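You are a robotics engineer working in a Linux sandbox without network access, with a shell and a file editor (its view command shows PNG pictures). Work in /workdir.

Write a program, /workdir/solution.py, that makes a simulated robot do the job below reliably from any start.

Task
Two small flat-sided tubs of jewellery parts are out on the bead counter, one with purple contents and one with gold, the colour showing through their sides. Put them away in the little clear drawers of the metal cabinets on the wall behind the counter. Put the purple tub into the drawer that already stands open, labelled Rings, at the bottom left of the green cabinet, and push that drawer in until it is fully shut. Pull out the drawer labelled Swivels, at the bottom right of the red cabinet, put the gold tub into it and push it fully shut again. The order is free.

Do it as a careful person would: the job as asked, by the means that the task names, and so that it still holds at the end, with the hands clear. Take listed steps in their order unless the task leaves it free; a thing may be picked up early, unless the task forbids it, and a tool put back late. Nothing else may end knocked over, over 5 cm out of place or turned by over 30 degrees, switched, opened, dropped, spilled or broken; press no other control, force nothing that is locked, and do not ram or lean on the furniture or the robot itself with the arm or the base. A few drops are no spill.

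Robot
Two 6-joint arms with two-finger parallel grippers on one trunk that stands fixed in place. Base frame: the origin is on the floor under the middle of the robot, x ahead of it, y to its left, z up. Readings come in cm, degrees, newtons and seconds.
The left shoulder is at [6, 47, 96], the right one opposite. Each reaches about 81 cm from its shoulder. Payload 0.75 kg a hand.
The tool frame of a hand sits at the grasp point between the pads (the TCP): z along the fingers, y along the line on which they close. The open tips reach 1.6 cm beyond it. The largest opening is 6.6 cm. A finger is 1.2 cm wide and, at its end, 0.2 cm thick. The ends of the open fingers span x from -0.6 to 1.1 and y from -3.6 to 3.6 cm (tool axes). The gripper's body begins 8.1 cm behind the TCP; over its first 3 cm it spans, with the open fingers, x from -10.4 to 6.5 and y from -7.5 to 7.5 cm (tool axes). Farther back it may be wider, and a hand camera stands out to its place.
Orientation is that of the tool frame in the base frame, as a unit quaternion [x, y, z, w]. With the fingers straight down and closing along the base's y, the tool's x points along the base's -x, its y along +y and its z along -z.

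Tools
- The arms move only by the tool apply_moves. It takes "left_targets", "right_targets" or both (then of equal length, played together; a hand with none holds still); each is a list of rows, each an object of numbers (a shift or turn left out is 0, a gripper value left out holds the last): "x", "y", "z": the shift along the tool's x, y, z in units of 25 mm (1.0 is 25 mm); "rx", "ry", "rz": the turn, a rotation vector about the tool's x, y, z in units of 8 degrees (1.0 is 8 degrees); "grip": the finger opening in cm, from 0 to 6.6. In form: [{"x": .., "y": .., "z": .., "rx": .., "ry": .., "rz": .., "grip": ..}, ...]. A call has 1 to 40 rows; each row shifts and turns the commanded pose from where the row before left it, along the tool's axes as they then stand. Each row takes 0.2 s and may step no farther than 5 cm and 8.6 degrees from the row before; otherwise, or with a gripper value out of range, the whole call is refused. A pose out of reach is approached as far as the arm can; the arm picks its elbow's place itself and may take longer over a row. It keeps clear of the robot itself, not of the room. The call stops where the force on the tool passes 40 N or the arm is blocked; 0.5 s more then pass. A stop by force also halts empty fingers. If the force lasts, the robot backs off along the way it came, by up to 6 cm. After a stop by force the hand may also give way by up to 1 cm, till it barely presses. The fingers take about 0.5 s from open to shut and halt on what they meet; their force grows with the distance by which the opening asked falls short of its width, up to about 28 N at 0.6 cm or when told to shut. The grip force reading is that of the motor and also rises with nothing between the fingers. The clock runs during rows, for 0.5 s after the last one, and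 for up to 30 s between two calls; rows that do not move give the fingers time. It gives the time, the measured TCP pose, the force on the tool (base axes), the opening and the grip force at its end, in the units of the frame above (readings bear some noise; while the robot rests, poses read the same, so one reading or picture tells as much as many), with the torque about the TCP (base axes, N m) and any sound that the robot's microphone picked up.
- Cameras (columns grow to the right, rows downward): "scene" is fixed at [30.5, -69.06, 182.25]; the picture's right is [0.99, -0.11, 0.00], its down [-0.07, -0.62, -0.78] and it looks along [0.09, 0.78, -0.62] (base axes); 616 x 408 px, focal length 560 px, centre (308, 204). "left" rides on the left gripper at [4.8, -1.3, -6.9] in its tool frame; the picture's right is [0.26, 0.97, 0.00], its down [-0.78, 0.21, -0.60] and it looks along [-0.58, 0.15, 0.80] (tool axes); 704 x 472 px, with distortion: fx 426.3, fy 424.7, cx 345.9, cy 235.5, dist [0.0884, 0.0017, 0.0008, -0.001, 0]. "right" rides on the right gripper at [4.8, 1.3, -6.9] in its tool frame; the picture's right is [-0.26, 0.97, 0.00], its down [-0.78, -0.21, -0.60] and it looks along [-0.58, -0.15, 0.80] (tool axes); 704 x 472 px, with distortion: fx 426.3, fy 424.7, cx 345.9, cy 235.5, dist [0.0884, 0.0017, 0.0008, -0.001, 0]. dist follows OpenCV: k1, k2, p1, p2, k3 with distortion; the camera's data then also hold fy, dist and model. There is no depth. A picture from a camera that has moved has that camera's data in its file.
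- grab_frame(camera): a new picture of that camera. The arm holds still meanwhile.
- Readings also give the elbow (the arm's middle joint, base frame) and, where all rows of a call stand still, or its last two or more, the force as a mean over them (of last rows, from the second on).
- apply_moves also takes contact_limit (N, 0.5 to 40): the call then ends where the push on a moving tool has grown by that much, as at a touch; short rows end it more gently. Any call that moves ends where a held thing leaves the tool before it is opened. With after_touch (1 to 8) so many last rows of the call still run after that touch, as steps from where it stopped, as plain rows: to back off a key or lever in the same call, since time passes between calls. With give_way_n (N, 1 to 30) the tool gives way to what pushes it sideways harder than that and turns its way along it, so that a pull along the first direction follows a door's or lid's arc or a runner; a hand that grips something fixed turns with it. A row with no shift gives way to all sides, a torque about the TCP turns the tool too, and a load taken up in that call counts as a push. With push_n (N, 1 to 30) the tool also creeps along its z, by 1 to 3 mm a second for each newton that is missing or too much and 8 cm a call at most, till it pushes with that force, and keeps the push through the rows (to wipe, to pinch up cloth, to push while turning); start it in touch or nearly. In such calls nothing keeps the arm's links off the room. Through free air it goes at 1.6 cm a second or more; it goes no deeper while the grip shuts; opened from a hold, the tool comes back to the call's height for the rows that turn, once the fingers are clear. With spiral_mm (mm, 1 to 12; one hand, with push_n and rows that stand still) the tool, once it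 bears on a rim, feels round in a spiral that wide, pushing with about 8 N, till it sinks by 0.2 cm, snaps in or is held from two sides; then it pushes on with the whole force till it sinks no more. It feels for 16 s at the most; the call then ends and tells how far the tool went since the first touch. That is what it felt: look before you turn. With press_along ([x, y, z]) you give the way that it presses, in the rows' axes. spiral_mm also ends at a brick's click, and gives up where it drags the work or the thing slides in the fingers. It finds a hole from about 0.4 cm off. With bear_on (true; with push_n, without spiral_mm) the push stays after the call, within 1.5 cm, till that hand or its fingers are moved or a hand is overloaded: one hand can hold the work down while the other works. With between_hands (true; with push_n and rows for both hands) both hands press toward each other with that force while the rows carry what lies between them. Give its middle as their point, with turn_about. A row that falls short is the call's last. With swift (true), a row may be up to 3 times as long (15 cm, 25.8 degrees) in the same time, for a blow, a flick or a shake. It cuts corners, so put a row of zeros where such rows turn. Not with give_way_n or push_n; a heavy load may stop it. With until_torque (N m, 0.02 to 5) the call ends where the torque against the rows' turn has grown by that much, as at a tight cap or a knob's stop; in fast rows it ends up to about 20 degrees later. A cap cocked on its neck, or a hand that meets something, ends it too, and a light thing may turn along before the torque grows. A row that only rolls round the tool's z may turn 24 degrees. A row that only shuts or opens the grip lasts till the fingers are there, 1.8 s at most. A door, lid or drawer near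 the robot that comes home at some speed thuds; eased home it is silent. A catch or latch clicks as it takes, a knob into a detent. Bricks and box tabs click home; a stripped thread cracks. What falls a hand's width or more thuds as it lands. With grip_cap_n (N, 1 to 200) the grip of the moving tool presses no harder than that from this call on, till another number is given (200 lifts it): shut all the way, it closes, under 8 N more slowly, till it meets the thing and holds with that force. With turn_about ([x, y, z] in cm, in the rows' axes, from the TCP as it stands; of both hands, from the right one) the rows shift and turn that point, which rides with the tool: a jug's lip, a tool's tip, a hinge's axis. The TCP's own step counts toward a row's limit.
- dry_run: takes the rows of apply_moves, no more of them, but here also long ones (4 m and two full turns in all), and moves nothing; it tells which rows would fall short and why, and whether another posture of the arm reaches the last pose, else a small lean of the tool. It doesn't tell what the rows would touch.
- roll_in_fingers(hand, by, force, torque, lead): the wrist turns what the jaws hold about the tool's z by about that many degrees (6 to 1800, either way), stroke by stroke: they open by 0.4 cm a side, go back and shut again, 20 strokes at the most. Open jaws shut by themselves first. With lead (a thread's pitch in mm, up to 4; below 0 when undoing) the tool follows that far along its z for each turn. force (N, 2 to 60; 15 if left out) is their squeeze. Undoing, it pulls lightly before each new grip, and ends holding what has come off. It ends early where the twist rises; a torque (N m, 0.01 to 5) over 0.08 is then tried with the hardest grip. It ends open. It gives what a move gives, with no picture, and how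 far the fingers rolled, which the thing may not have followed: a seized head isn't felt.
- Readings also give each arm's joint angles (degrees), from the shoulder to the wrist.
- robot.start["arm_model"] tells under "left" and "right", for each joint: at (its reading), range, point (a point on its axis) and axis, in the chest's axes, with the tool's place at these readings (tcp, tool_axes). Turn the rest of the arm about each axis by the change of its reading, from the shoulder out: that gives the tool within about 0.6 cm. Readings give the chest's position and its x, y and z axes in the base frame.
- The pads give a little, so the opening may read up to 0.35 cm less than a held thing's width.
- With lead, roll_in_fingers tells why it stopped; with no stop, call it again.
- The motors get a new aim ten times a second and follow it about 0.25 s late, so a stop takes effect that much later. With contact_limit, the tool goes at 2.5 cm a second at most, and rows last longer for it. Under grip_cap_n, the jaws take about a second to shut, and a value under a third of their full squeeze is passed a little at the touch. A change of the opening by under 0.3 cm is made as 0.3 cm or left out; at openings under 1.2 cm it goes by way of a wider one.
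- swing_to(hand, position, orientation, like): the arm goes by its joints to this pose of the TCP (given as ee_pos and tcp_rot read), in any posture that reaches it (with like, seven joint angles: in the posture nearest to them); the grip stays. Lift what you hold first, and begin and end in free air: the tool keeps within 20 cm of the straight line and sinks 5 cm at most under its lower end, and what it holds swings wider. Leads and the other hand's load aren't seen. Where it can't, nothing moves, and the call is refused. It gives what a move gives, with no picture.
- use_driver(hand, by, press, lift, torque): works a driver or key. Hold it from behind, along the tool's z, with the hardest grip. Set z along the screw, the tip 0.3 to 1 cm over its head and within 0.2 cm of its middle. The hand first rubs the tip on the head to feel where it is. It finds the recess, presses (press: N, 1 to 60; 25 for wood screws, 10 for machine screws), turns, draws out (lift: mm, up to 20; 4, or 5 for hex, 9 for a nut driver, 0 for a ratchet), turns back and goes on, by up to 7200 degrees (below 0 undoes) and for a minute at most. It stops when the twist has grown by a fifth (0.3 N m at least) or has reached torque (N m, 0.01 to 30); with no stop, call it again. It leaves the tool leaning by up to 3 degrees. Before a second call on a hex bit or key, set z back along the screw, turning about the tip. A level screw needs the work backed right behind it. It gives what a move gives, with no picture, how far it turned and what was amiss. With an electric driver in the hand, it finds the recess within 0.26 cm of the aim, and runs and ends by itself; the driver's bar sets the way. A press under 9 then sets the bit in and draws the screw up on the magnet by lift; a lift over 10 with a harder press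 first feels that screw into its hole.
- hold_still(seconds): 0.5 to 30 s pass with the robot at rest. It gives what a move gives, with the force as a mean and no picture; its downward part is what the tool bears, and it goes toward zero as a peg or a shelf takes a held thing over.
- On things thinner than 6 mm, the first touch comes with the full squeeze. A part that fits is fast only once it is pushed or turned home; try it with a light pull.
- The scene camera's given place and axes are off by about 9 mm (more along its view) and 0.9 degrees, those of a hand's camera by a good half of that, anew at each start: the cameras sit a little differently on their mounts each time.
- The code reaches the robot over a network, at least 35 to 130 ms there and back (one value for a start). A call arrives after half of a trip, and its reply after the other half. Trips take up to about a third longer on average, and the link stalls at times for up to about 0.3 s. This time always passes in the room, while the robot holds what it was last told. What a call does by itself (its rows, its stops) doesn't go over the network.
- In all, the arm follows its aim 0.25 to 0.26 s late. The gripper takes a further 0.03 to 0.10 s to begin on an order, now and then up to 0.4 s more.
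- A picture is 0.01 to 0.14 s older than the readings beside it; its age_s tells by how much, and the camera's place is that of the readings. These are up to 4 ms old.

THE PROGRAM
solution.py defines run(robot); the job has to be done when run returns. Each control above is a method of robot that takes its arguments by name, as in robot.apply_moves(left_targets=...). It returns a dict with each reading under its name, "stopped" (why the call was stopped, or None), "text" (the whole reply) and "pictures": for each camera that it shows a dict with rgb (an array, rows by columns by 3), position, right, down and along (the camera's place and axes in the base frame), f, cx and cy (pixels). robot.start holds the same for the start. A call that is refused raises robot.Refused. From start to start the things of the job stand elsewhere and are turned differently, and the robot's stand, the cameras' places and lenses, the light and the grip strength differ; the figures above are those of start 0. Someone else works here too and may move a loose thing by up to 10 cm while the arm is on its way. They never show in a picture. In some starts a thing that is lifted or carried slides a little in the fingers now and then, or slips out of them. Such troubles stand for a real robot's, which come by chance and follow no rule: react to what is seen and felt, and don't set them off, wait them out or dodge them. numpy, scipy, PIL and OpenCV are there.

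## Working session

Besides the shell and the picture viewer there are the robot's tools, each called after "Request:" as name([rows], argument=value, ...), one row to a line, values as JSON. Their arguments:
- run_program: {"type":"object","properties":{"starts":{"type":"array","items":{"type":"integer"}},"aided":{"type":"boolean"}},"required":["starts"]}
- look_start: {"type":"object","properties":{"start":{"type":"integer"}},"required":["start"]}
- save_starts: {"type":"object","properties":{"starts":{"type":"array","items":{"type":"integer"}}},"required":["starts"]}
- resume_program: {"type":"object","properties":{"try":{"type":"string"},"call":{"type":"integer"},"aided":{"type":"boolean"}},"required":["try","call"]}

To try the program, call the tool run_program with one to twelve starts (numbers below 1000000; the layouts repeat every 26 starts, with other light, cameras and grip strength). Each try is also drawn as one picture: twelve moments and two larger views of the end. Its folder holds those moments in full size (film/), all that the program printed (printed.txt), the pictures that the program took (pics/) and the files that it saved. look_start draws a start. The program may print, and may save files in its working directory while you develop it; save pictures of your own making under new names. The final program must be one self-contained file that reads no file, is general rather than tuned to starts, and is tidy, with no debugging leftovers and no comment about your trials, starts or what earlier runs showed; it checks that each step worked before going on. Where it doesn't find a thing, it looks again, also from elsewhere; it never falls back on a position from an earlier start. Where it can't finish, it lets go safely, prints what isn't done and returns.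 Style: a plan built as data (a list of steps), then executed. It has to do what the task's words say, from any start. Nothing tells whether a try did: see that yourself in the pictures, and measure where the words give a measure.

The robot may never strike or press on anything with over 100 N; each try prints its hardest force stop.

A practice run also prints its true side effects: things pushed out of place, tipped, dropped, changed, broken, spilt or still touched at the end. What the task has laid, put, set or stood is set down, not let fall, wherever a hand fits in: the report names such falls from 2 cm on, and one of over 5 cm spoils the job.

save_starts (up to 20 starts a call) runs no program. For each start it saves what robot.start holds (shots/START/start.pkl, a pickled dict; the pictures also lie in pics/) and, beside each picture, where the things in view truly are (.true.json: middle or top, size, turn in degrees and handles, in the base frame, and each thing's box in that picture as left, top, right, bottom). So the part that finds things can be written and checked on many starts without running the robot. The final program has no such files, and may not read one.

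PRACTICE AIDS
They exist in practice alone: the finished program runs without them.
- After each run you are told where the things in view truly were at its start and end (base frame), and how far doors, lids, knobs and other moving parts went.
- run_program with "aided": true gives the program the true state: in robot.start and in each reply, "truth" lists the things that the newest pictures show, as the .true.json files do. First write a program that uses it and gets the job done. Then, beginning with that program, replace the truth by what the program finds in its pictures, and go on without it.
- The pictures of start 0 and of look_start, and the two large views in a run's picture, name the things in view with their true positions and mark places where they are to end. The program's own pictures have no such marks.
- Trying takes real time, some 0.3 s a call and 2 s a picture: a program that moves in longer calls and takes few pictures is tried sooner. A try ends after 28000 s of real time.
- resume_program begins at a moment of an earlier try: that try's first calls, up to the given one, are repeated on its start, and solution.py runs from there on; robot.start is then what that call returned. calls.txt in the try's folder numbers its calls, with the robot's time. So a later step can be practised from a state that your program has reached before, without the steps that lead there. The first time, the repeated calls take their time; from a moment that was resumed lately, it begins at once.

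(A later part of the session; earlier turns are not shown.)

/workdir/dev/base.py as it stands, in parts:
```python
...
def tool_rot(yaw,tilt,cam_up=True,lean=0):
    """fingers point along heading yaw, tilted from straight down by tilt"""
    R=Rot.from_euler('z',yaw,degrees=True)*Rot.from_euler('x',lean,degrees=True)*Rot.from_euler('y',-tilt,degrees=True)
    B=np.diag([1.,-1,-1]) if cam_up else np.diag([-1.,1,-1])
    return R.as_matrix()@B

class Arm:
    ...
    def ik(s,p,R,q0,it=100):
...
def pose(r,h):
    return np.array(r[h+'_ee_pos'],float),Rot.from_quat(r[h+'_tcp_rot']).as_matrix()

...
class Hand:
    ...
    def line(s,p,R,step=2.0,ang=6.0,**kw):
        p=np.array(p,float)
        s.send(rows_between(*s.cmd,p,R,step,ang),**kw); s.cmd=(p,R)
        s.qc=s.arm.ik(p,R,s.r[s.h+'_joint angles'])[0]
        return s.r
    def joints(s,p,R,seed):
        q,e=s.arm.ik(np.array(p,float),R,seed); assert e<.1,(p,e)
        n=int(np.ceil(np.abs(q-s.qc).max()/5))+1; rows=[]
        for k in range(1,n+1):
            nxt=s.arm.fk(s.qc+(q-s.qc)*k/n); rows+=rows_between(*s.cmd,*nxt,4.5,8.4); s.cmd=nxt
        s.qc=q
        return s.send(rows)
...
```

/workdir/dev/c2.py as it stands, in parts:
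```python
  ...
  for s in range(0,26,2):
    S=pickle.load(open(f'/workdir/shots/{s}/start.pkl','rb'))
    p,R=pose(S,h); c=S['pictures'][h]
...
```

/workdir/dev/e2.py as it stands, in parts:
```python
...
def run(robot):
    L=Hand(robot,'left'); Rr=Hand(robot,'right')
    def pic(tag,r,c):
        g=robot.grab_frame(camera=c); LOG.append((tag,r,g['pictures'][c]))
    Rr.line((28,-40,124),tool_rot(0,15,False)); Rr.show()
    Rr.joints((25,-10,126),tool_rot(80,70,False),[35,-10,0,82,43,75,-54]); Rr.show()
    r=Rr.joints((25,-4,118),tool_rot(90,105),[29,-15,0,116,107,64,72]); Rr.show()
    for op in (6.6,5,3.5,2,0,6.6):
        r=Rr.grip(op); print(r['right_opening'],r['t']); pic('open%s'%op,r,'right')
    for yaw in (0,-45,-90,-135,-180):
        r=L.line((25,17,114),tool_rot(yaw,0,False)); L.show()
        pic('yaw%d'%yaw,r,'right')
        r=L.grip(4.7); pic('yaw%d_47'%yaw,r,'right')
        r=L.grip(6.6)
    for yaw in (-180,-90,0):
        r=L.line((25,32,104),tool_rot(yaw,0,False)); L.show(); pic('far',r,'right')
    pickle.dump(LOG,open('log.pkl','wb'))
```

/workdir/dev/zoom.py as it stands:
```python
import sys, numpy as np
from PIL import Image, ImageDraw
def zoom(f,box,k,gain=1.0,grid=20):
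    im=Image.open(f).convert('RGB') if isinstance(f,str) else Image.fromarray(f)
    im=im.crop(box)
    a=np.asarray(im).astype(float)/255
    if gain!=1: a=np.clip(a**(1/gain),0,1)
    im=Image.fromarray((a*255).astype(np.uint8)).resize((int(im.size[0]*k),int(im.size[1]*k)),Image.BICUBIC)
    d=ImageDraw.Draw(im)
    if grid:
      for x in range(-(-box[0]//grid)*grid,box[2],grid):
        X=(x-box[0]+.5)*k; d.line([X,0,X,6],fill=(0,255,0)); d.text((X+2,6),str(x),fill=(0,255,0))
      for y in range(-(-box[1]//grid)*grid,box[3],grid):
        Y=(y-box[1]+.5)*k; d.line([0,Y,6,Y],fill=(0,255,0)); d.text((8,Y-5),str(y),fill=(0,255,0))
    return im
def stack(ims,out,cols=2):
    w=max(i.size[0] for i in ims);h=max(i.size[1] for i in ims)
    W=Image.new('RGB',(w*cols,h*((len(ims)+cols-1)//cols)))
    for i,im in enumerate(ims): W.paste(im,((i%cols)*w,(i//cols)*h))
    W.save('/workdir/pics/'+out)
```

View /workdir/pics/m.png

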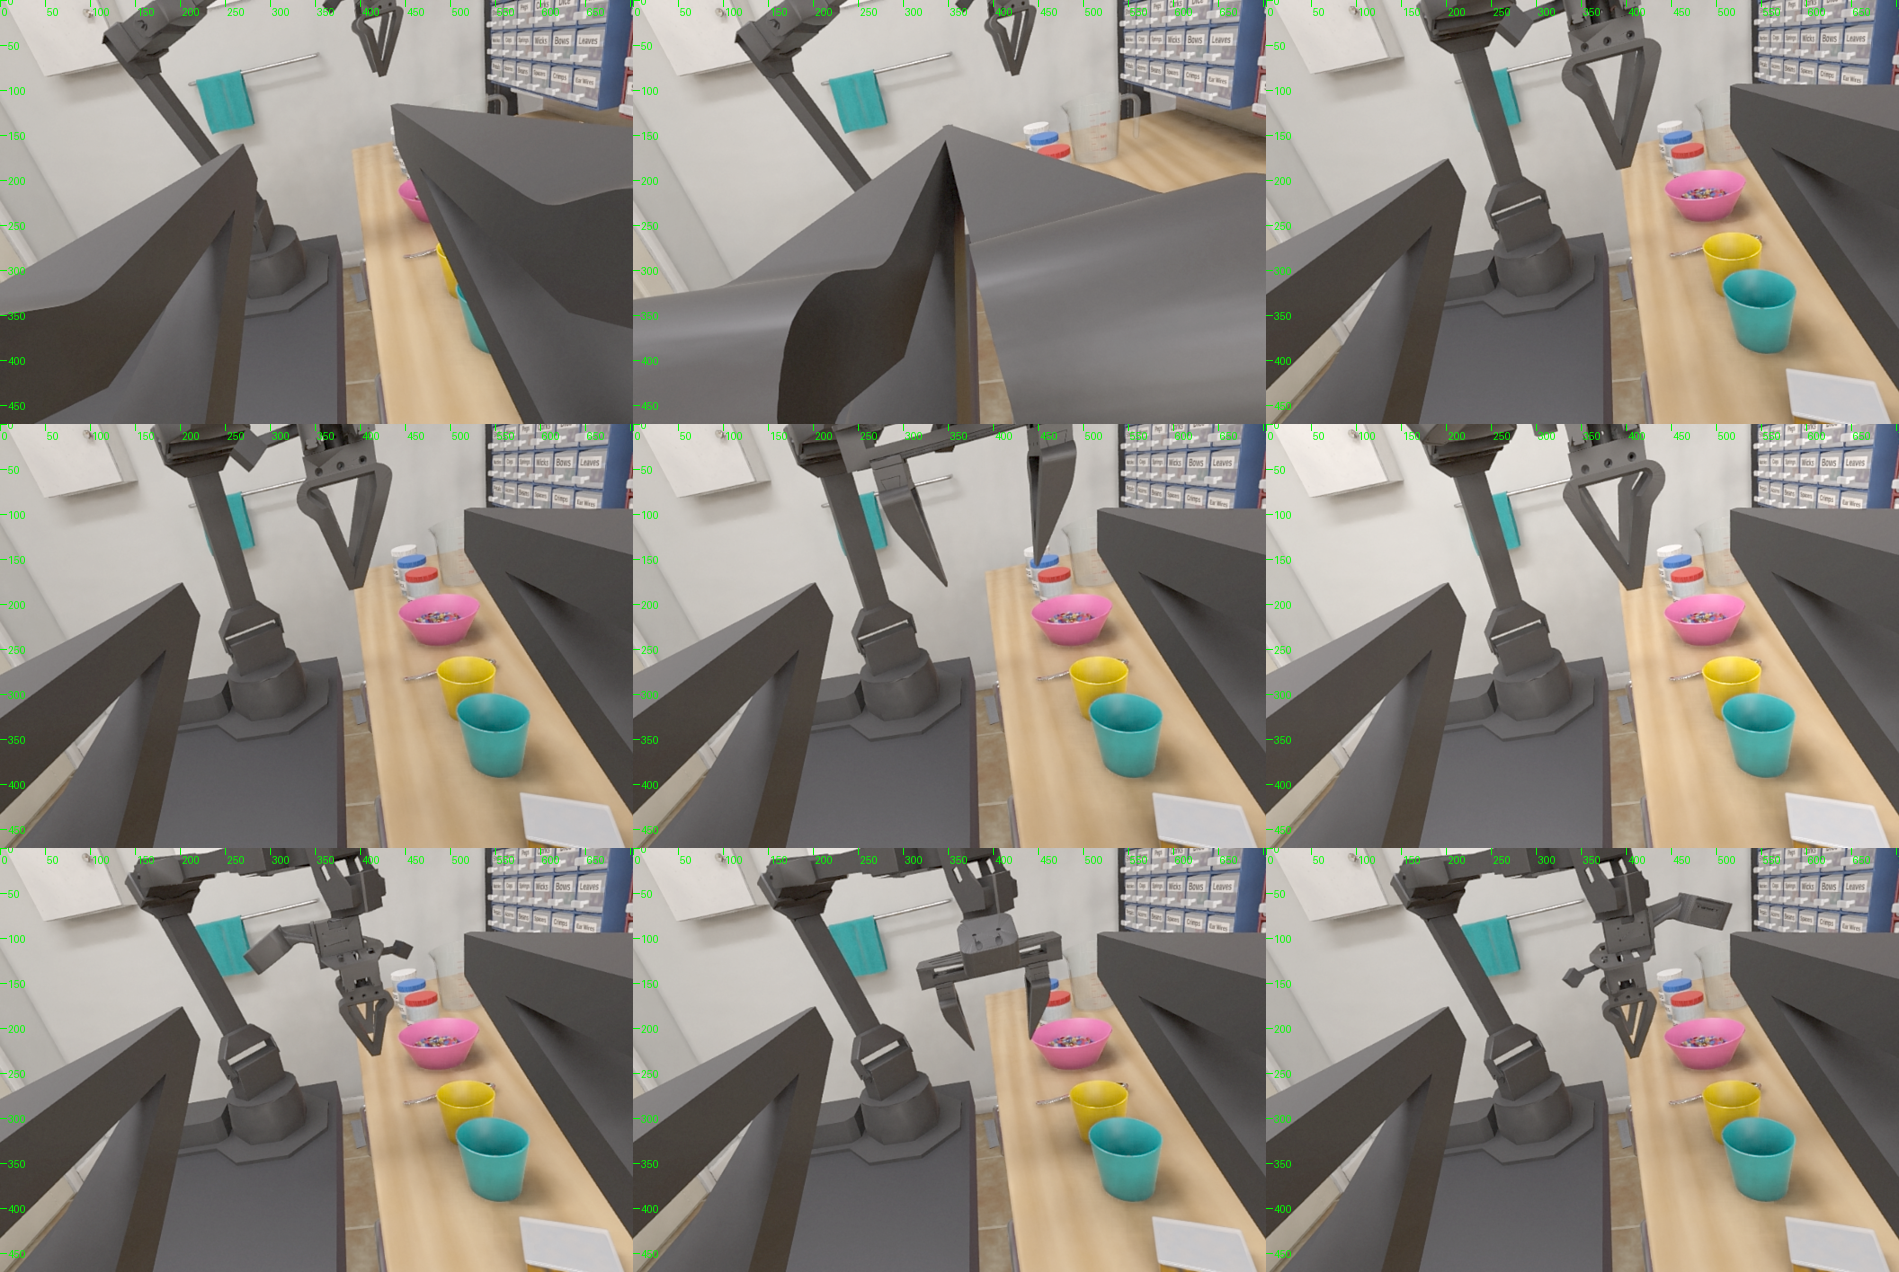

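```bash
cd /workdir/dev; cat >> base.py <<'E'

def cam_axes(c): return Rot.from_matrix(np.array([c['right'],c['down'],c['along']],float).T).as_matrix()
def project(c,Y):
    x=Y[...,0]/Y[...,2]; y=Y[...,1]/Y[...,2]
    k1,k2,p1,p2,k3=c.get('dist',(0,0,0,0,0)); r2=x*x+y*y; g=1+r2*(k1+r2*(k2+r2*k3))
    return np.stack([c['cx']+c['f']*(x*g+2*p1*x*y+p2*(r2+2*x*x)),c['cy']+c.get('fy',c['f'])*(y*g+p1*(r2+2*y*y)+2*p2*x*y)],-1)
E
python3 - <<'E'
from zoom import *
from base import *
L=pickle.load(open('/workdir/runs/006_start4/log.pkl','rb'))
def rect(i,axis,off,k=30,ext=(-13,13,-19,4)):
    tag,r,c=L[i]; p,R=pose(r,'left')
    a,z=np.meshgrid(np.arange(ext[0],ext[1],1/k),np.arange(ext[2],ext[3],1/k))
    T=np.zeros(a.shape+(3,)); T[...,axis]=a; T[...,1-axis]=off; T[...,2]=z
    uv=project(c,(T@R.T+p-c['position'])@cam_axes(c)).astype(np.float32)
    im=cv2.remap(c['rgb'],uv[...,0],uv[...,1],cv2.INTER_CUBIC); im=((im/255.)**.5*255).astype(np.uint8)
    im=Image.fromarray(im); d=ImageDraw.Draw(im,'RGBA')
    for x in range(ext[0],ext[1]): d.line([(x-ext[0])*k,0,(x-ext[0])*k,im.size[1]],fill=(255,0,0,150 if x%5==0 else 50)); d.text(((x-ext[0])*k+1,0),str(x),fill=(0,0,255))
    for x in range(ext[2],ext[3]): d.line([0,(x-ext[2])*k,im.size[0],(x-ext[2])*k],fill=(255,0,0,150 if x%5==0 else 50)); d.text((0,(x-ext[2])*k),str(x),fill=(0,0,255))
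    print(tag,R.T@(c['position']-p))
    return im
stack([rect(10,1,0,50,(-9,9,-11,4)),rect(6,0,-3.3,50,(-9,9,-11,4)),rect(17,1,0),rect(16,0,0)],'m.png')
E
```

```text
yaw-90 [-28.74331978   1.14857011  -7.25477462]
yaw0 [ -1.24042976 -29.04536019  -7.25756058]
far [-43.45773979   1.31082773 -17.66630076]
far [  0.71228912  43.26015052 -17.60772051]
```

View /workdir/pics/m.png

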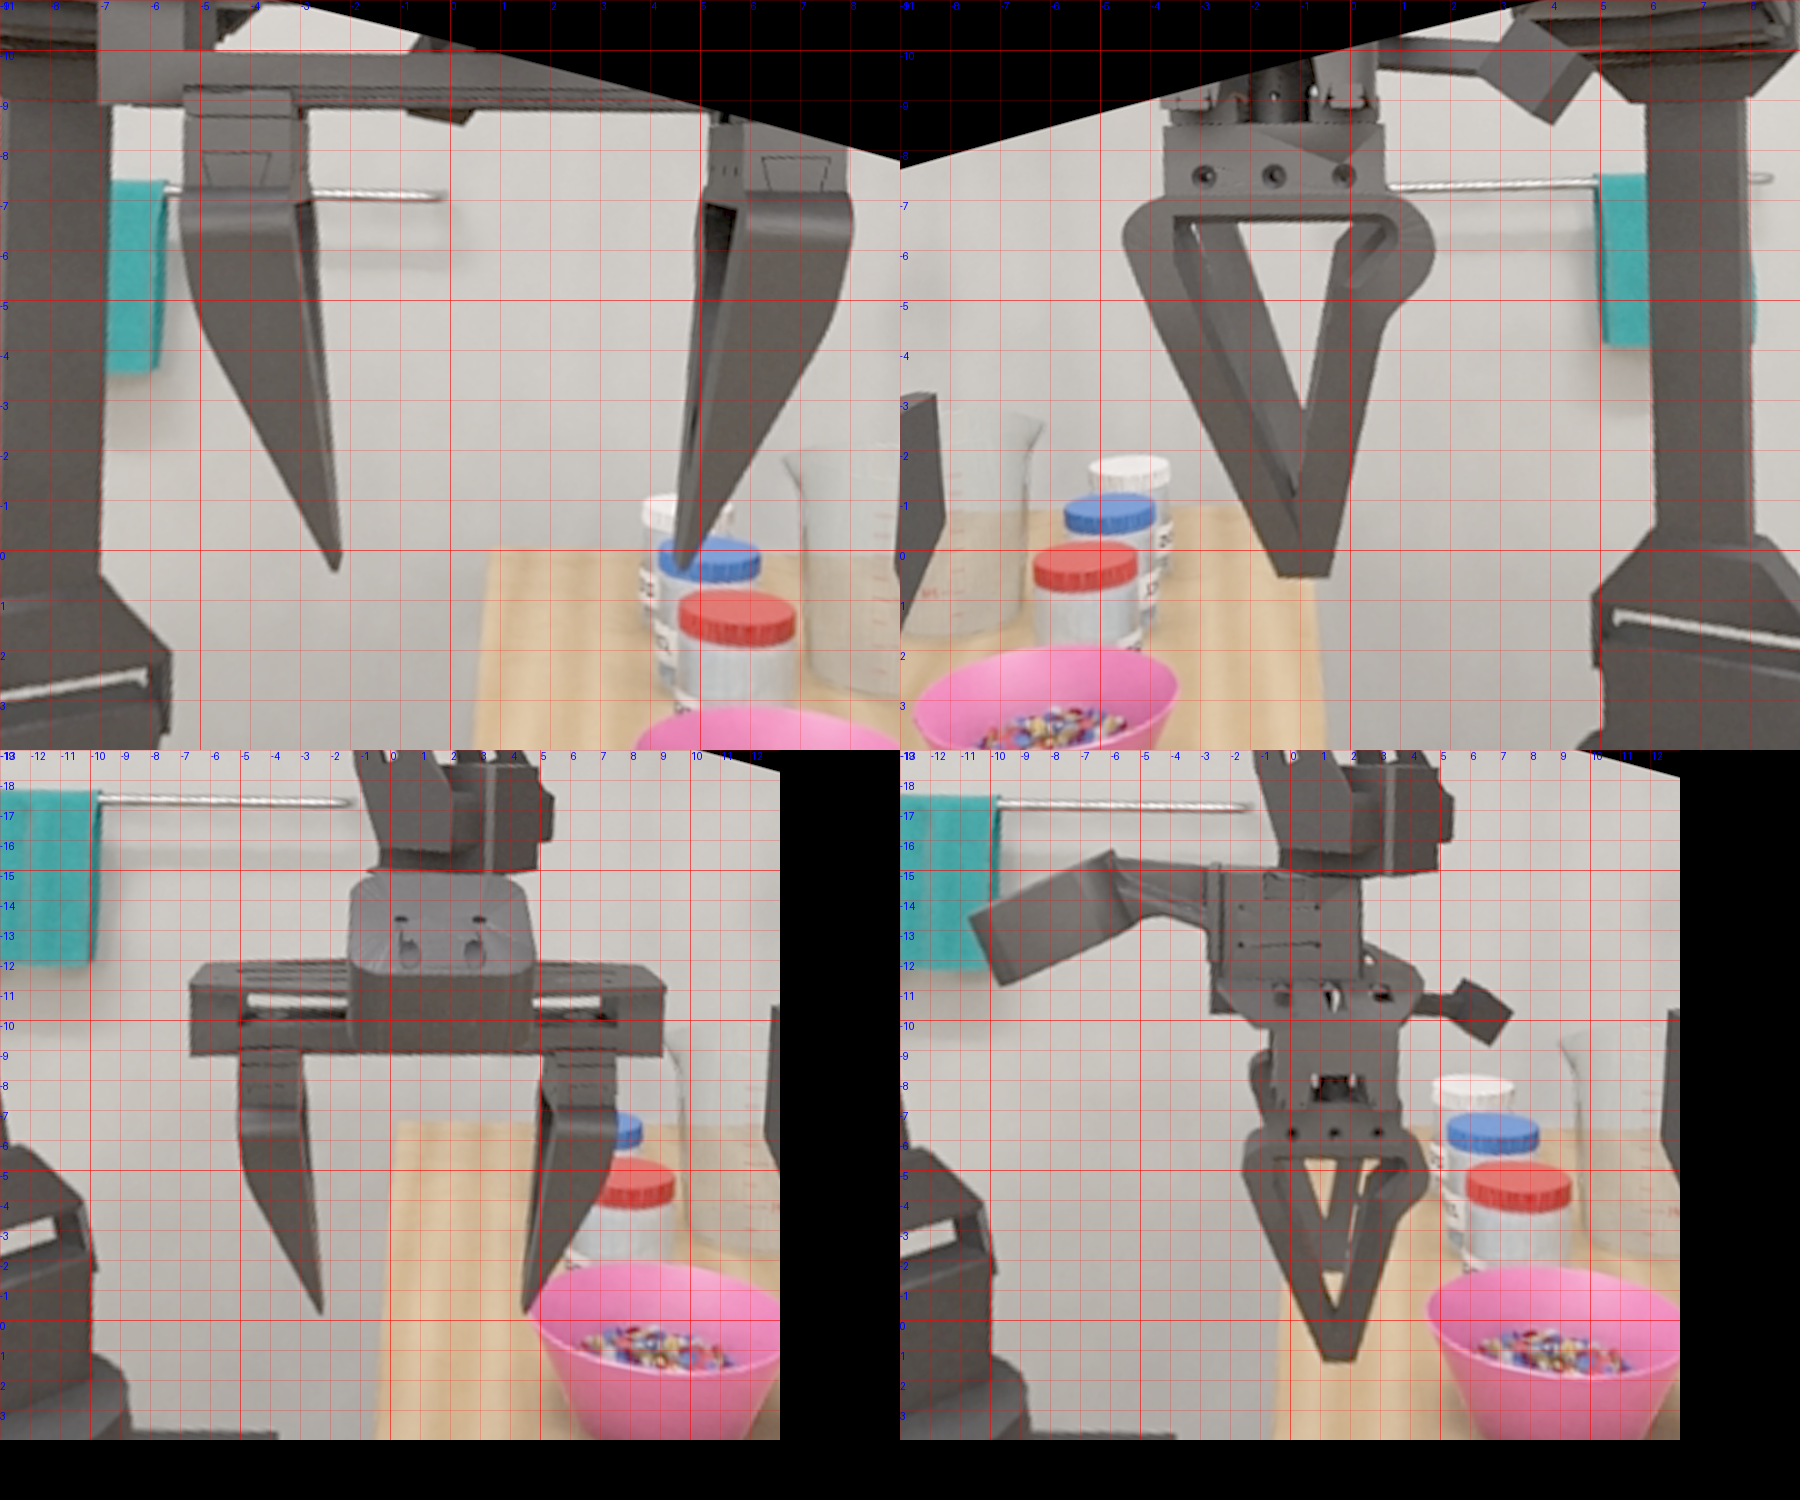

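```bash
cd /workdir/dev; cat > fing0.py <<'E'
from base import *
from zoom import *
from scipy.optimize import least_squares
from scipy import ndimage as ndi
def nominal(h):
    sg=-1 if h=='left' else 1
    return np.array([4.8,1.3*sg,-7.0 if h=='left' else -6.9]),Rot.from_euler('xyz',[-36.63,0.02,90+14.82*sg],degrees=True).as_matrix()
pics=[]
for s in range(26):
    S=pickle.load(open(f'/workdir/shots/{s}/start.pkl','rb'))
    for h in ('left','right'): pics.append(((s,h),h,6.6,S['pictures'][h]))
L=pickle.load(open('/workdir/runs/006_start4/log.pkl','rb'))
for i in (0,1,2,3): pics.append(((4,'right'),'right',L[i][1]['right_opening'],L[i][2]))
keys=sorted({p[0] for p in pics})
G0=dict(x0=-0.1,x1=1.0,zt=1.6,yi=0.0,th=0.2,ax=0.24,ay=0.5,cx=0.476,cy=0.08)
def samples(g,op):
    X=[];T=[];
    for sg in (-1,1):
        yi=op/2+g['yi']
        A=np.array([g['x1'],yi+g['th'],g['zt']]); dA=np.array([g['ax'],g['ay'],-1])
        C=np.array([g['x0'],yi,g['zt']]); dC=np.array([-g['cx'],g['cy'],-1])
        B=np.array([g['x1'],yi,g['zt']])
        m=np.array([1,sg,1]); n=np.linspace(.15,2.6,14)
        for P,d,ts,o in ((A,dA,n,-1),(C,dC,np.linspace(.15,4,14),1),(C,B-C,np.linspace(.2,.8,8),-1)):
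            for t in ts: X.append((P+t*d)*m); T.append(d*m*o*sg)
    return np.array(X),np.array(T)
def proj(c,h,d,X):
    p,R=nominal(h); return project(c,(X-p-d[:3])@(Rot.from_rotvec(d[3:]).as_matrix()@R))
def search(F,uv,n,reach):
    t=np.arange(-reach,reach+.01,.5)
    P=(uv[:,None]+t[None,:,None]*n[:,None]).astype(np.float32)
    pr=cv2.remap(F,P[...,0],P[...,1],cv2.INTER_LINEAR,borderMode=cv2.BORDER_REPLICATE)
    d=np.gradient(pr,axis=1)*2
    k=np.argmax(d[:,1:-1],1)+1; i=np.arange(len(k)); a,b,c=d[i,k-1],d[i,k],d[i,k+1]
    off=t[k]+.5*np.clip(.5*(a-c)/(a-2*b+c-1e-9),-1,1)
    return off,b
g=dict(G0); D={k:np.zeros(6) for k in keys}
Fs=[cv2.GaussianBlur(np.sqrt(p[3]['rgb'].astype(np.float32).mean(2)),(0,0),1.0) for p in pics]
for it,reach in enumerate((45,30,15,8,5,3,3)):
    obs=[]
    for (k,h,op,c),F in zip(pics,Fs):
        X,T=samples(g,op); uv=proj(c,h,D[k],X); t=proj(c,h,D[k],X+.01*T)-uv; t/=np.linalg.norm(t,axis=1)[:,None]
        n=np.c_[t[:,1],-t[:,0]]
        if it==0 and k==keys[0]: print(uv[[0,13,14,27,28,36,49,50,63]].round(0),n[[0,14,28,36,50,64]].round(1))
        off,st=search(F,uv,n,reach); ok=(st>.3)&(uv>3).all(1)&(uv<[700,468]).all(1)
        obs.append((uv+off[:,None]*n,n,ok))
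    def f(x):
        gg=dict(zip(G0,x)); out=[]
        for (k,h,op,c),(q,n,ok) in zip(pics,obs):
            d=x[len(G0)+6*keys.index(k):][:6]
            out.append((((proj(c,h,d,samples(gg,op)[0])-q)*n).sum(1)*ok))
        dd=x[len(G0):].reshape(-1,6)
        return np.concatenate(out+[(dd/np.array([.3,.3,.3,.005,.005,.005])).ravel()*.7,(x[:len(G0)]-list(G0.values()))*(20 if it<2 else 1)])
    from scipy.sparse import lil_matrix
    ns=72; Sp=lil_matrix((ns*len(pics)+6*len(keys)+len(G0),len(G0)+6*len(keys))); Sp[:,:len(G0)]=1
    for i,p in enumerate(pics): j=len(G0)+6*keys.index(p[0]); Sp[i*ns:(i+1)*ns,j:j+6]=1
    for j in range(6*len(keys)): Sp[ns*len(pics)+j,len(G0)+j]=1
    r=least_squares(f,np.r_[list(g.values()),np.concatenate([D[k] for k in keys])],loss='soft_l1',f_scale=1,jac_sparsity=Sp,x_scale='jac',max_nfev=15)
    g=dict(zip(G0,r.x)); D={k:r.x[len(G0)+6*i:][:6] for i,k in enumerate(keys)}
    print(it,{k:round(float(v),3) for k,v in g.items()},np.median(np.abs(r.fun[:ns*len(pics)])),np.mean([o[2].mean() for o in obs]))
for h in ('left','right'):
    A=np.array([D[k] for k in keys if k[1]==h]); A[:,3:]*=57.3; print(h,A.mean(0).round(2),A.std(0).round(2),np.abs(A).max(0).round(2))
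print([round(float(np.abs(r.fun[i*ns:(i+1)*ns]).mean()),2) for i in range(len(pics))])
E
time python3 fing0.py
```

```text
[[186. 105.]
 [ 38. 102.]
 [197. 162.]
 [103. 360.]
 [200. 147.]
 [513. 186.]
 [643. 244.]
 [478. 226.]
 [504. 420.]] [[-0.   1. ]
 [-0.9 -0.4]
 [-1.  -0.1]
 [-0.4  0.9]
 [ 1.  -0.1]
 [ 0.9  0.5]]
0 {'x0': 0.186, 'x1': 0.981, 'zt': 1.673, 'yi': -0.006, 'th': 0.022, 'ax': 0.265, 'ay': 0.557, 'cx': 0.401, 'cy': 0.104} 0.0 0.32266865079365076
1 {'x0': 0.22, 'x1': 0.991, 'zt': 1.661, 'yi': -0.004, 'th': -0.001, 'ax': 0.269, 'ay': 0.523, 'cx': 0.384, 'cy': 0.105} 0.0 0.3519345238095238
2 {'x0': 0.274, 'x1': 1.069, 'zt': 1.553, 'yi': -0.078, 'th': -0.049, 'ax': 0.339, 'ay': 0.03, 'cx': 0.355, 'cy': 0.092} 0.0 0.310515873015873
3 {'x0': 0.267, 'x1': 1.069, 'zt': 1.554, 'yi': -0.08, 'th': -0.038, 'ax': 0.34, 'ay': 0.032, 'cx': 0.355, 'cy': 0.092} 0.0 0.2552083333333333
4 {'x0': 0.271, 'x1': 1.083, 'zt': 1.547, 'yi': -0.082, 'th': -0.035, 'ax': 0.349, 'ay': -0.006, 'cx': 0.353, 'cy': 0.092} 0.0 0.22693452380952378
5 {'x0': 0.362, 'x1': 1.175, 'zt': 1.521, 'yi': -0.09, 'th': 0.006, 'ax': 0.353, 'ay': -0.028, 'cx': 0.356, 'cy': 0.088} 0.0 0.19990079365079363
6 {'x0': 0.401, 'x1': 1.219, 'zt': 1.521, 'yi': -0.103, 'th': 0.03, 'ax': 0.358, 'ay': -0.062, 'cx': 0.355, 'cy': 0.09} 0.0 0.20064484126984125
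left [-0.09 -0.05 -0.38 -0.14 -0.13  0.04] [0.57 0.5  1.17 0.61 0.63 1.85] [1.35 0.96 3.61 2.15 2.97 7.1 ]
right [-0.03  0.    0.12  0.15  0.23 -0.38] [0.37 0.39 0.57 1.81 1.01 1.59] [1.06 1.21 1.28 7.85 4.56 5.81]
[0.1, 0.15, 0.44, 0.03, 0.44, 0.06, 0.44, 0.24, 0.21, 0.46, 0.16, 0.0, 0.34, 0.05, 0.46, 0.13, 0.12, 0.1, 0.6, 0.06, 0.23, 0.23, 0.53, 0.3, 0.09, 0.26, 0.27, 0.28, 0.19, 0.12, 0.21, 0.04, 0.06, 0.07, 0.2, 0.0, 0.2, 0.17, 0.11, 0.44, 0.33, 0.29, 0.49, 0.14, 0.3, 0.57, 0.23, 0.16, 0.33, 0.35, 0.0, 0.12, 0.05, 0.2, 0.07, 0.14]
real	0m38.350s
user	0m37.648s
sys	0m0.539s
```

```bash
cd /workdir/dev; sed -i 's/n=np.c_\[t\[:,1\],-t\[:,0\]\]/n=np.c_[-t[:,1],t[:,0]]/' fing0.py; time python3 fing0.py | tail -10
```

```text
0 {'x0': 0.04, 'x1': 0.987, 'zt': 1.611, 'yi': 0.001, 'th': 0.176, 'ax': 0.216, 'ay': 0.419, 'cx': 0.393, 'cy': 0.108} 1.3242868797275826 0.9563492063492064
1 {'x0': 0.027, 'x1': 0.992, 'zt': 1.607, 'yi': -0.002, 'th': 0.24, 'ax': 0.205, 'ay': 0.416, 'cx': 0.371, 'cy': 0.104} 0.3958749894408137 0.9799107142857143
2 {'x0': 0.009, 'x1': 0.986, 'zt': 1.582, 'yi': -0.01, 'th': 0.215, 'ax': 0.202, 'ay': 0.437, 'cx': 0.352, 'cy': 0.095} 0.1414532879450992 0.9625496031746031
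3 {'x0': -0.018, 'x1': 0.957, 'zt': 1.584, 'yi': -0.009, 'th': 0.218, 'ax': 0.206, 'ay': 0.422, 'cx': 0.351, 'cy': 0.095} 0.1177611976286749 0.9496527777777778
4 {'x0': -0.03, 'x1': 0.942, 'zt': 1.575, 'yi': -0.01, 'th': 0.233, 'ax': 0.207, 'ay': 0.42, 'cx': 0.353, 'cy': 0.096} 0.10399558433234579 0.9417162698412699
5 {'x0': -0.033, 'x1': 0.942, 'zt': 1.578, 'yi': -0.01, 'th': 0.23, 'ax': 0.206, 'ay': 0.421, 'cx': 0.352, 'cy': 0.096} 0.09724779560397191 0.9352678571428571
6 {'x0': -0.032, 'x1': 0.942, 'zt': 1.579, 'yi': -0.009, 'th': 0.23, 'ax': 0.207, 'ay': 0.419, 'cx': 0.352, 'cy': 0.095} 0.09120085973032917 0.9352678571428571
left [ 0.09  0.01  0.12  0.01  0.08 -0.24] [0.42 0.31 0.52 0.45 0.33 0.92] [1.11 0.65 1.01 1.82 1.23 4.59]
right [-0.07 -0.06 -0.09  0.04 -0.07  0.07] [0.25 0.29 0.32 0.23 0.28 0.39] [0.48 0.48 0.69 0.51 0.66 1.56]
[0.15, 0.1, 0.73, 0.25, 0.18, 0.11, 0.2, 0.21, 0.1, 0.12, 0.1, 0.15, 0.7, 0.11, 0.17, 0.29, 0.14, 0.11, 0.16, 0.12, 0.1, 0.27, 0.26, 0.18, 0.15, 0.14, 0.16, 0.22, 0.14, 0.19, 0.12, 0.09, 0.22, 0.14, 0.3, 0.17, 0.11, 0.08, 0.12, 0.14, 0.1, 0.15, 0.11, 0.32, 0.12, 0.1, 0.28, 0.13, 0.13, 0.15, 0.14, 0.12, 0.22, 0.21, 0.19, 0.2]
real	0m38.543s
user	0m38.486s
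sys	0m0.248s
```

```bash
cd /workdir/dev; cat > e3.py <<'E'
LOG=[]
def run(robot):
    T={t['name']:t for t in robot.start['truth']}
    yr=T['rings drawer']['centre'][1]
    for h,sg in (('left',1),('right',-1)):
        if abs(yr+7-47*sg)>56: continue
        H=Hand(robot,h)
        def go(tag,p,yaw,tilt,up=True,joint=False,seed=None):
            R=tool_rot(yaw,tilt,up); p=np.array(p,float)
            q,e=H.arm.ik(p,R,seed if seed else H.qc)
            if e>.1 or q[3]<32 or q[5]<12: print('skip',tag,q.round(0),e); return
            r=H.joints(p,R,q) if joint else H.line(p,R,3,8)
            g=robot.grab_frame(camera=h); LOG.append((tag,h,r,g['pictures'][h],H.cmd))
        ym=47*sg-sg*min(abs(yr+7-47*sg),30)
        H.line((28,47*sg-12*sg,122),tool_rot(0,15,False),3,8)
        go('down',(42,ym,116),0,15,False)
        az=np.degrees(np.arctan2(yr+7-47*sg,55))
        yv=47*sg+(yr+7-47*sg)*.65
        go('survey',(42,yv,118),az,90,True,True,[35,-5,0,110,-90*sg,50,-70*sg])
        go('survey2',(44,yv+.2*(yr+7-47*sg),112),az*.4,85)
        for nm,yd in (('r',yr),('s',yr+14)):
            d=abs(yd-47*sg)
            if d>47: continue
            yaw=-sg*np.interp(d,[36,46],[0,15])
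            go(nm+'hover',(52,yd,113),yaw,65)
            go(nm+'hover2',(56,yd,109),yaw,55)
            if nm=='s' and sg==1: go('handle',(59,yd,103),yaw,65); go('back',(52,yd,113),yaw,65)
        go('up',(38,yv,116),az,50)
        for nm in ('rings tub','swivels tub'):
            c=np.array(T[nm]['centre']); a=np.degrees(np.arctan2(c[1]-47*sg,c[0]-6))
            if np.hypot(c[1]-47*sg,c[0]-6)>58: continue
            u=np.array([np.cos(np.radians(a+40*sg)),np.sin(np.radians(a+40*sg)),0])
            go(nm+'high',c+[0,0,20]+u*2,a+40*sg,30,True,True)
            go(nm+'low',c+[0,0,9]+u*2,a+40*sg,15,True,True)
            go(nm+'low2',c+[0,0,5]+u*2,a+40*sg,15)
            H.line(c+[0,0,20],H.cmd[1],3,8)
        H.line(H.cmd[0]+[0,0,10],tool_rot(-20*sg,50),3,8)
        H.joints((25,30*sg,122),tool_rot(-10*sg,45),H.qc)
    pickle.dump((LOG,robot.start),open('log.pkl','wb'))
E
cat base.py e3.py > ../solution.py
```

```text
(no output)
```

Request:
run_program(starts=[5,9,2,18], aided=true)

```text
start 5: the program ran to its end; ended at 22 s after 13 calls; force stops 0; side effects: none; picture: runs/007_start5/film.png
truly, at the start (base frame, cm): rings tub middle [33.4, 15.2, 87.4], turned -124.0 degrees; rings compartment top [59.6, 12.2, 98.8], turned -90.0 degrees; rings drawer middle [61.4, 12.2, 100.4], slid to 11.5 (shut 0.0, open 11.5); swivels drawer middle [72.9, 26.2, 100.4], slid to 0.0 (shut 0.0, open 11.5); swivels tub middle [40.6, 26.1, 87.4], turned -91.0 degrees; kettle lid middle [41.1, -18.5, 107.5], turned to -0.0 degrees (shut 0.0, open 82.0); kettle switch middle [31.3, -23.7, 89.8], turned to 0.0 degrees (shut 0.0, open 14.0); kettle middle [41.0, -21.3, 97.4], turned -90.0 degrees; portion cup middle [45.5, 35.0, 89.3], turned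 0.0 degrees; portion cup middle [45.5, 44.0, 89.3], turned 0.0 degrees; kettle base middle [41.0, -18.2, 87.1], turned -90.0 degrees; drops tub middle [70.1, 34.4, 120.1], turned -92.0 degrees; bugles tub middle [70.1, 26.2, 120.1], turned -92.0 degrees; numbers tub middle [70.1, 26.2, 126.7], turned -87.0 degrees; loops tub middle [70.1, 34.4, 113.5], turned -91.0 degrees; tabs tub middle [70.1, 26.2, 113.5], turned -89.0 degrees
truly, at the end (base frame, cm): rings tub middle [33.4, 15.2, 87.4], turned -124.0 degrees; rings compartment top [59.6, 12.2, 98.8], turned -90.0 degrees; rings drawer middle [61.4, 12.2, 100.4], slid to 11.5 (shut 0.0, open 11.5); swivels drawer middle [72.9, 26.2, 100.4], slid to 0.0 (shut 0.0, open 11.5); swivels tub middle [40.6, 26.1, 87.4], turned -91.0 degrees; kettle lid middle [41.1, -18.5, 107.5], turned to -0.0 degrees (shut 0.0, open 82.0); kettle switch middle [31.3, -23.7, 89.8], turned to 0.0 degrees (shut 0.0, open 14.0); kettle middle [41.0, -21.3, 97.4], turned -90.0 degrees; portion cup middle [45.5, 35.0, 89.3], turned 0.0 degrees; portion cup middle [45.5, 44.0, 89.3], turned 0.0 degrees; kettle base middle [41.0, -18.2, 87.1], turned -90.0 degrees; seals tub middle [70.1, -28.8, 113.5], turned -87.0 degrees; coins tub middle [70.1, -28.8, 106.9], turned -92.0 degrees
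truly, parts that move: rings drawer slides from 0 (shut) to 115 (open) mm: 115 at the start, 115 to 115 on the way, 115 at the end; swivels drawer slides from 0 (shut) to 115 (open) mm: 0 at the start, 0 to 0 on the way, 0 at the end; kettle lid turns from 0 (shut) to 82 (open) degrees: -0 at the start, -0 to -0 on the way, -0 at the end; kettle switch turns from 0 (shut) to 14 (open) degrees: 0 at the start, 0 to 0 on the way, 0 at the end; tabs drawer slides from 0 (shut) to 115 (open) mm: -0 at the start, -0 to -0 on the way, -0 at the end; snow drawer slides from 0 (shut) to 115 (open) mm: -0 at the start, -0 to -0 on the way, -0 at the end; bugles drawer slides from 0 (shut) to 115 (open) mm: -0 at the start, -0 to -0 on the way, -0 at the end; wax drawer slides from 0 (shut) to 115 (open) mm: 0 at the start, 0 to 0 on the way, 0 at the end
skip survey [  27.  -28.    0.  132. -175.   14.    1.] 2.053333984595277
skip survey2 [ 47. -11.   0. 126.  66. -40. 124.] 0.002457775014178125
skip rhover [ 51.  17.   0.  75. -61.  54. 175.] 27.545244071016036
skip rhover2 [ 46.  26.   0.  64. -46.  55. 175.] 22.95370519206745
skip shover [ 37.  -2.   0. 100. -60.  38. 175.] 26.703372925562274
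skip shover2 [ 32.   8.   0.  91. -43.  39. 175.] 20.93855054213587
skip handle [ 31.  14.   0.  99. -80.  28. 175.] 34.32742282689516
skip back [ 37.  -2.   0. 100. -60.  38. 175.] 26.703372925562274
skip up [ 31. -27.   0. 111.  -5.  47. 175.] 3.857792395964198
skip rings tubhigh [ 57.   1.   0.  92. -24.  68. 175.] 20.281099696534035
skip rings tublow [ 52.  10.   0.  97. -11.  62. 175.] 18.24967771034282
skip rings tublow2 [ 52.  12.   0. 102. -12.  55. 175.] 18.83969603334406

start 9: the program crashed; ended at 11 s after 7 calls; force stops 0; side effects: none; picture: runs/007_start9/film.png
truly, at the start (base frame, cm): rings tub middle [41.2, -3.5, 87.4], turned -92.0 degrees; rings drawer middle [61.4, 2.2, 100.4], slid to 11.5 (shut 0.0, open 11.5); swivels drawer middle [72.9, 16.2, 100.4], slid to 0.0 (shut 0.0, open 11.5); swivels tub middle [32.9, 10.1, 87.4], turned 137.0 degrees; swivels compartment top [71.1, 16.2, 98.8], turned -90.0 degrees; kettle lid middle [41.1, -28.5, 107.5], turned to -0.0 degrees (shut 0.0, open 82.0); kettle middle [41.0, -31.3, 97.4], turned -90.0 degrees; kettle switch middle [31.3, -33.7, 89.8], turned to 0.0 degrees (shut 0.0, open 14.0); portion cup middle [41.8, 34.0, 89.3], turned 0.0 degrees; sequin spoon middle [41.8, 44.0, 86.7], turned 0.0 degrees; sequin bowl middle [43.8, 58.0, 88.8], turned 0.0 degrees; kettle base middle [41.0, -28.2, 87.1], turned -90.0 degrees; portion cup middle [41.8, 25.0, 89.3], turned 0.0 degrees; spare jar cap middle [38.0, 76.0, 94.1], turned -90.0 degrees; spare jar middle [38.0, 76.0, 90.2], turned -90.0 degrees; chains tub middle [70.1, 40.8, 113.5], turned -92.0 degrees
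truly, at the end (base frame, cm): rings tub middle [41.2, -3.5, 87.4], turned -92.0 degrees; rings compartment top [59.6, 2.2, 98.8], turned -90.0 degrees; rings drawer middle [61.4, 2.2, 100.4], slid to 11.5 (shut 0.0, open 11.5); swivels drawer middle [72.9, 16.2, 100.4], slid to 0.0 (shut 0.0, open 11.5); swivels tub middle [32.9, 10.1, 87.4], turned 137.0 degrees; swivels compartment top [71.1, 16.2, 98.8], turned -90.0 degrees; kettle lid middle [41.1, -28.5, 107.5], turned to -0.0 degrees (shut 0.0, open 82.0); bugles tub middle [70.1, 16.2, 120.1], turned -92.0 degrees; numbers tub middle [70.1, 16.2, 126.7], turned -87.0 degrees; tabs tub middle [70.1, 16.2, 113.5], turned -89.0 degrees; drops tub middle [70.1, 24.4, 120.1], turned -92.0 degrees; axles tub middle [70.1, 16.2, 133.3], turned -91.0 degrees; suckers tub middle [70.1, 2.2, 126.7], turned -95.0 degrees; bugles drawer middle [72.9, 16.2, 120.2], slid to -0.0 (shut 0.0, open 11.5); numbers drawer middle [72.9, 16.2, 126.8], slid to -0.0 (shut 0.0, open 11.5); loops tub middle [70.1, 24.4, 113.5], turned -91.0 degrees
truly, parts that move: rings drawer slides from 0 (shut) to 115 (open) mm: 115 at the start, 115 to 115 on the way, 115 at the end; swivels drawer slides from 0 (shut) to 115 (open) mm: 0 at the start, 0 to 0 on the way, 0 at the end; kettle lid turns from 0 (shut) to 82 (open) degrees: -0 at the start, -0 to -0 on the way, -0 at the end; kettle switch turns from 0 (shut) to 14 (open) degrees: 0 at the start, 0 to 0 on the way, 0 at the end; tabs drawer slides from 0 (shut) to 115 (open) mm: -0 at the start, -0 to -0 on the way, -0 at the end; cones drawer slides from 0 (shut) to 115 (open) mm: -0 at the start, -0 to -0 on the way, -0 at the end; bugles drawer slides from 0 (shut) to 115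 (open) mm: -0 at the start, -0 to -0 on the way, -0 at the end; loops drawer slides from 0 (shut) to 115 (open) mm: 0 at the start, 0 to 0 on the way, 0 at the end
skip survey [  34.  -21.    0.  127. -175.   16.    1.] 2.1154553880176596
skip survey2 [ 56.  -0.   0. 115.  71. -45. 120.] 0.005152865936640301
skip rhover [ 55.  29.   0.  57. -52.  50. 175.] 22.83730637893348
skip rhover2 [ 50.  40.   0.  40. -36.  57. 175.] 17.394163258879487
skip shover2 [ 42.  20.   0.  74. -46.  50. 175.] 22.994413543176478
skip handle [ 41.  25.   0.  83. -72.  39. 175.] 32.337678743815985
skip back [ 48.  11.   0.  84. -61.  50. 175.] 27.856318012109547
skip up [ 39. -20.   0. 105.  -5.  45. 175.] 4.098770628935978
skip swivels tubhigh [ 61.   8.   0.  83. -23.  70. 175.] 19.756177425876416
skip swivels tublow [ 57.  16.   0.  88. -11.  65. 175.] 17.946585531380197
skip swivels tublow2 [ 57.  19.   0.  92. -12.  58. 175.] 18.4819836798347
Traceback (most recent call last):
  File "solution.py", line 124, in run
    H.joints((25,30*sg,122),tool_rot(-10*sg,45),H.qc)
    ~~~~~~~~^^^^^^^^^^^^^^^^^^^^^^^^^^^^^^^^^^^^^^^^^
  File "solution.py", line 71, in joints
    q,e=s.arm.ik(np.array(p,float),R,seed); assert e<.1,(p,e)
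                                                   ^^^^
AssertionError: ((25, 30, 122), np.float64(20.235559638363103))

start 2: the program ran to its end; ended at 35 s after 29 calls; force stops 0; side effects: none; picture: runs/007_start2/film.png
truly, at the start (base frame, cm): rings tub middle [33.2, -26.3, 87.4], turned -34.0 degrees; rings drawer middle [61.4, -22.8, 100.4], slid to 11.5 (shut 0.0, open 11.5); swivels drawer middle [72.9, -8.8, 100.4], slid to 0.0 (shut 0.0, open 11.5); swivels tub middle [36.2, -2.6, 87.4], turned -26.0 degrees; kettle lid middle [41.1, -53.5, 107.5], turned to -0.0 degrees (shut 0.0, open 82.0); spare jar cap middle [38.0, 51.0, 94.1], turned -90.0 degrees; kettle middle [41.0, -56.3, 97.4], turned -90.0 degrees; glass gravel jar cap middle [38.0, 63.0, 94.1], turned -90.0 degrees; spare jar middle [38.0, 51.0, 90.2], turned -90.0 degrees; kettle switch middle [31.3, -58.7, 89.8], turned to 0.0 degrees (shut 0.0, open 14.0); kettle base middle [41.0, -53.2, 87.1], turned -90.0 degrees; glass gravel jar middle [38.0, 63.0, 90.2], turned -90.0 degrees; measuring jug middle [51.5, 65.0, 93.2], turned 0.0 degrees; bead jar cap middle [38.0, 75.0, 94.1], turned -90.0 degrees; sequin bowl middle [49.9, 33.0, 88.8], turned 0.0 degrees; bead jar middle [38.0, 75.0, 90.2], turned -90.0 degrees
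truly, at the end (base frame, cm): rings tub middle [33.2, -26.3, 87.4], turned -34.0 degrees; rings drawer middle [61.4, -22.8, 100.4], slid to 11.5 (shut 0.0, open 11.5); swivels drawer middle [72.9, -8.8, 100.4], slid to 0.0 (shut 0.0, open 11.5); swivels tub middle [36.2, -2.6, 87.4], turned -26.0 degrees; spare jar cap middle [38.0, 51.0, 94.1], turned -90.0 degrees; glass gravel jar cap middle [38.0, 63.0, 94.1], turned -90.0 degrees; spare jar middle [38.0, 51.0, 90.2], turned -90.0 degrees; glass gravel jar middle [38.0, 63.0, 90.2], turned -90.0 degrees; kettle lid middle [41.1, -53.5, 107.5], turned to -0.0 degrees (shut 0.0, open 82.0); measuring jug middle [51.5, 65.0, 93.2], turned 0.0 degrees; bead jar cap middle [38.0, 75.0, 94.1], turned -90.0 degrees; sequin bowl middle [49.9, 33.0, 88.8], turned 0.0 degrees; bead jar middle [38.0, 75.0, 90.2], turned -90.0 degrees; tiles tub middle [70.1, 46.2, 113.5], turned -91.0 degrees; dice tub middle [70.1, 54.4, 113.5], turned -86.0 degrees; stars tub middle [70.1, 54.4, 120.1], turned -93.0 degrees
truly, parts that move: rings drawer slides from 0 (shut) to 115 (open) mm: 115 at the start, 115 to 115 on the way, 115 at the end; swivels drawer slides from 0 (shut) to 115 (open) mm: 0 at the start, 0 to 0 on the way, 0 at the end; kettle lid turns from 0 (shut) to 82 (open) degrees: -0 at the start, -0 to -0 on the way, -0 at the end; kettle switch turns from 0 (shut) to 14 (open) degrees: 0 at the start, 0 to 0 on the way, 0 at the end; snow drawer slides from 0 (shut) to 115 (open) mm: -0 at the start, -0 to -0 on the way, -0 at the end; crowns drawer slides from 0 (shut) to 115 (open) mm: 0 at the start, 0 to 0 on the way, 0 at the end; wax drawer slides from 0 (shut) to 115 (open) mm: 0 at the start, 0 to 0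 on the way, 0 at the end; suns drawer slides from 0 (shut) to 115 (open) mm: 0 at the start, 0 to 0 on the way, 0 at the end
skip survey [ 29. -26.   0. 130. 175.  15.   1.] 1.2401024374398066
skip survey2 [ 50.  -8.   0. 123.  68. -42. 123.] 0.004682351864954517

start 18: the program crashed; ended at 8 s after 4 calls; force stops 0; side effects: none; picture: runs/007_start18/film.png
truly, at the start (base frame, cm): rings tub middle [29.4, -15.7, 87.4], turned 170.0 degrees; rings compartment top [59.6, -12.8, 98.8], turned -90.0 degrees; rings drawer middle [61.4, -12.8, 100.4], slid to 11.5 (shut 0.0, open 11.5); swivels drawer middle [72.9, 1.2, 100.4], slid to 0.0 (shut 0.0, open 11.5); swivels tub middle [34.9, -6.0, 87.4], turned -103.0 degrees; kettle lid middle [41.1, -43.5, 107.5], turned to -0.0 degrees (shut 0.0, open 82.0); kettle middle [41.0, -46.3, 97.4], turned -90.0 degrees; kettle switch middle [31.3, -48.7, 89.8], turned to 0.0 degrees (shut 0.0, open 14.0); spare jar cap middle [38.0, 61.0, 94.1], turned -90.0 degrees; spare jar middle [38.0, 61.0, 90.2], turned -90.0 degrees; kettle base middle [41.0, -43.2, 87.1], turned -90.0 degrees; sequin bowl middle [48.7, 43.0, 88.8], turned 0.0 degrees; glass gravel jar cap middle [38.0, 73.0, 94.1], turned -90.0 degrees; glass gravel jar middle [38.0, 73.0, 90.2], turned -90.0 degrees; sequin spoon middle [46.7, 29.0, 86.7], turned 0.0 degrees; frames tub middle [70.1, -45.6, 113.5], turned -94.0 degrees
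truly, at the end (base frame, cm): rings tub middle [29.4, -15.7, 87.4], turned 170.0 degrees; rings compartment top [59.6, -12.8, 98.8], turned -90.0 degrees; rings drawer middle [61.4, -12.8, 100.4], slid to 11.5 (shut 0.0, open 11.5); swivels drawer middle [72.9, 1.2, 100.4], slid to 0.0 (shut 0.0, open 11.5); swivels tub middle [34.9, -6.0, 87.4], turned -103.0 degrees; kettle lid middle [41.1, -43.5, 107.5], turned to -0.0 degrees (shut 0.0, open 82.0); kettle middle [41.0, -46.3, 97.4], turned -90.0 degrees; kettle switch middle [31.3, -48.7, 89.8], turned to 0.0 degrees (shut 0.0, open 14.0); nibs tub middle [70.1, 17.6, 126.7], turned -88.0 degrees; drops tub middle [70.1, 9.4, 120.1], turned -92.0 degrees; cords tub middle [70.1, 17.6, 113.5], turned -94.0 degrees; tubes tub middle [70.1, 25.8, 120.1], turned -91.0 degrees; staples tub middle [70.1, 25.8, 126.7], turned -93.0 degrees; knobs tub middle [70.1, 17.6, 133.3], turned -92.0 degrees; loops tub middle [70.1, 9.4, 113.5], turned -91.0 degrees; chains tub middle [70.1, 25.8, 113.5], turned -92.0 degrees
truly, parts that move: rings drawer slides from 0 (shut) to 115 (open) mm: 115 at the start, 115 to 115 on the way, 115 at the end; swivels drawer slides from 0 (shut) to 115 (open) mm: 0 at the start, 0 to 0 on the way, 0 at the end; kettle lid turns from 0 (shut) to 82 (open) degrees: -0 at the start, -0 to -0 on the way, -0 at the end; kettle switch turns from 0 (shut) to 14 (open) degrees: 0 at the start, 0 to 0 on the way, 0 at the end
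skip survey [  44.   -9.    0.  116. -175.   17.    1.] 2.1088707826596695
skip survey2 [  64.   17.    0.   90. -100.   47.  175.] 39.84977964265001
skip shover [ 55.  30.   0.  55. -51.  49. 175.] 22.145268550420575
skip shover2 [ 51.  42.   0.  36. -34.  58. 175.] 16.57427642971322
skip handle [ 49.  42.   0.  53. -55.  38. 175.] 24.342121832269232
skip back [ 55.  30.   0.  55. -51.  49. 175.] 22.145268550420575
skip up [ 49.  -8.   0.  94.  -5.  45. 175.] 4.0451829531815715
Traceback (most recent call last):
  File "solution.py", line 124, in run
    H.joints((25,30*sg,122),tool_rot(-10*sg,45),H.qc)
    ~~~~~~~~^^^^^^^^^^^^^^^^^^^^^^^^^^^^^^^^^^^^^^^^^
  File "solution.py", line 71, in joints
    q,e=s.arm.ik(np.array(p,float),R,seed); assert e<.1,(p,e)
                                                   ^^^^
AssertionError: ((25, 30, 122), np.float64(20.21406866813542))
```

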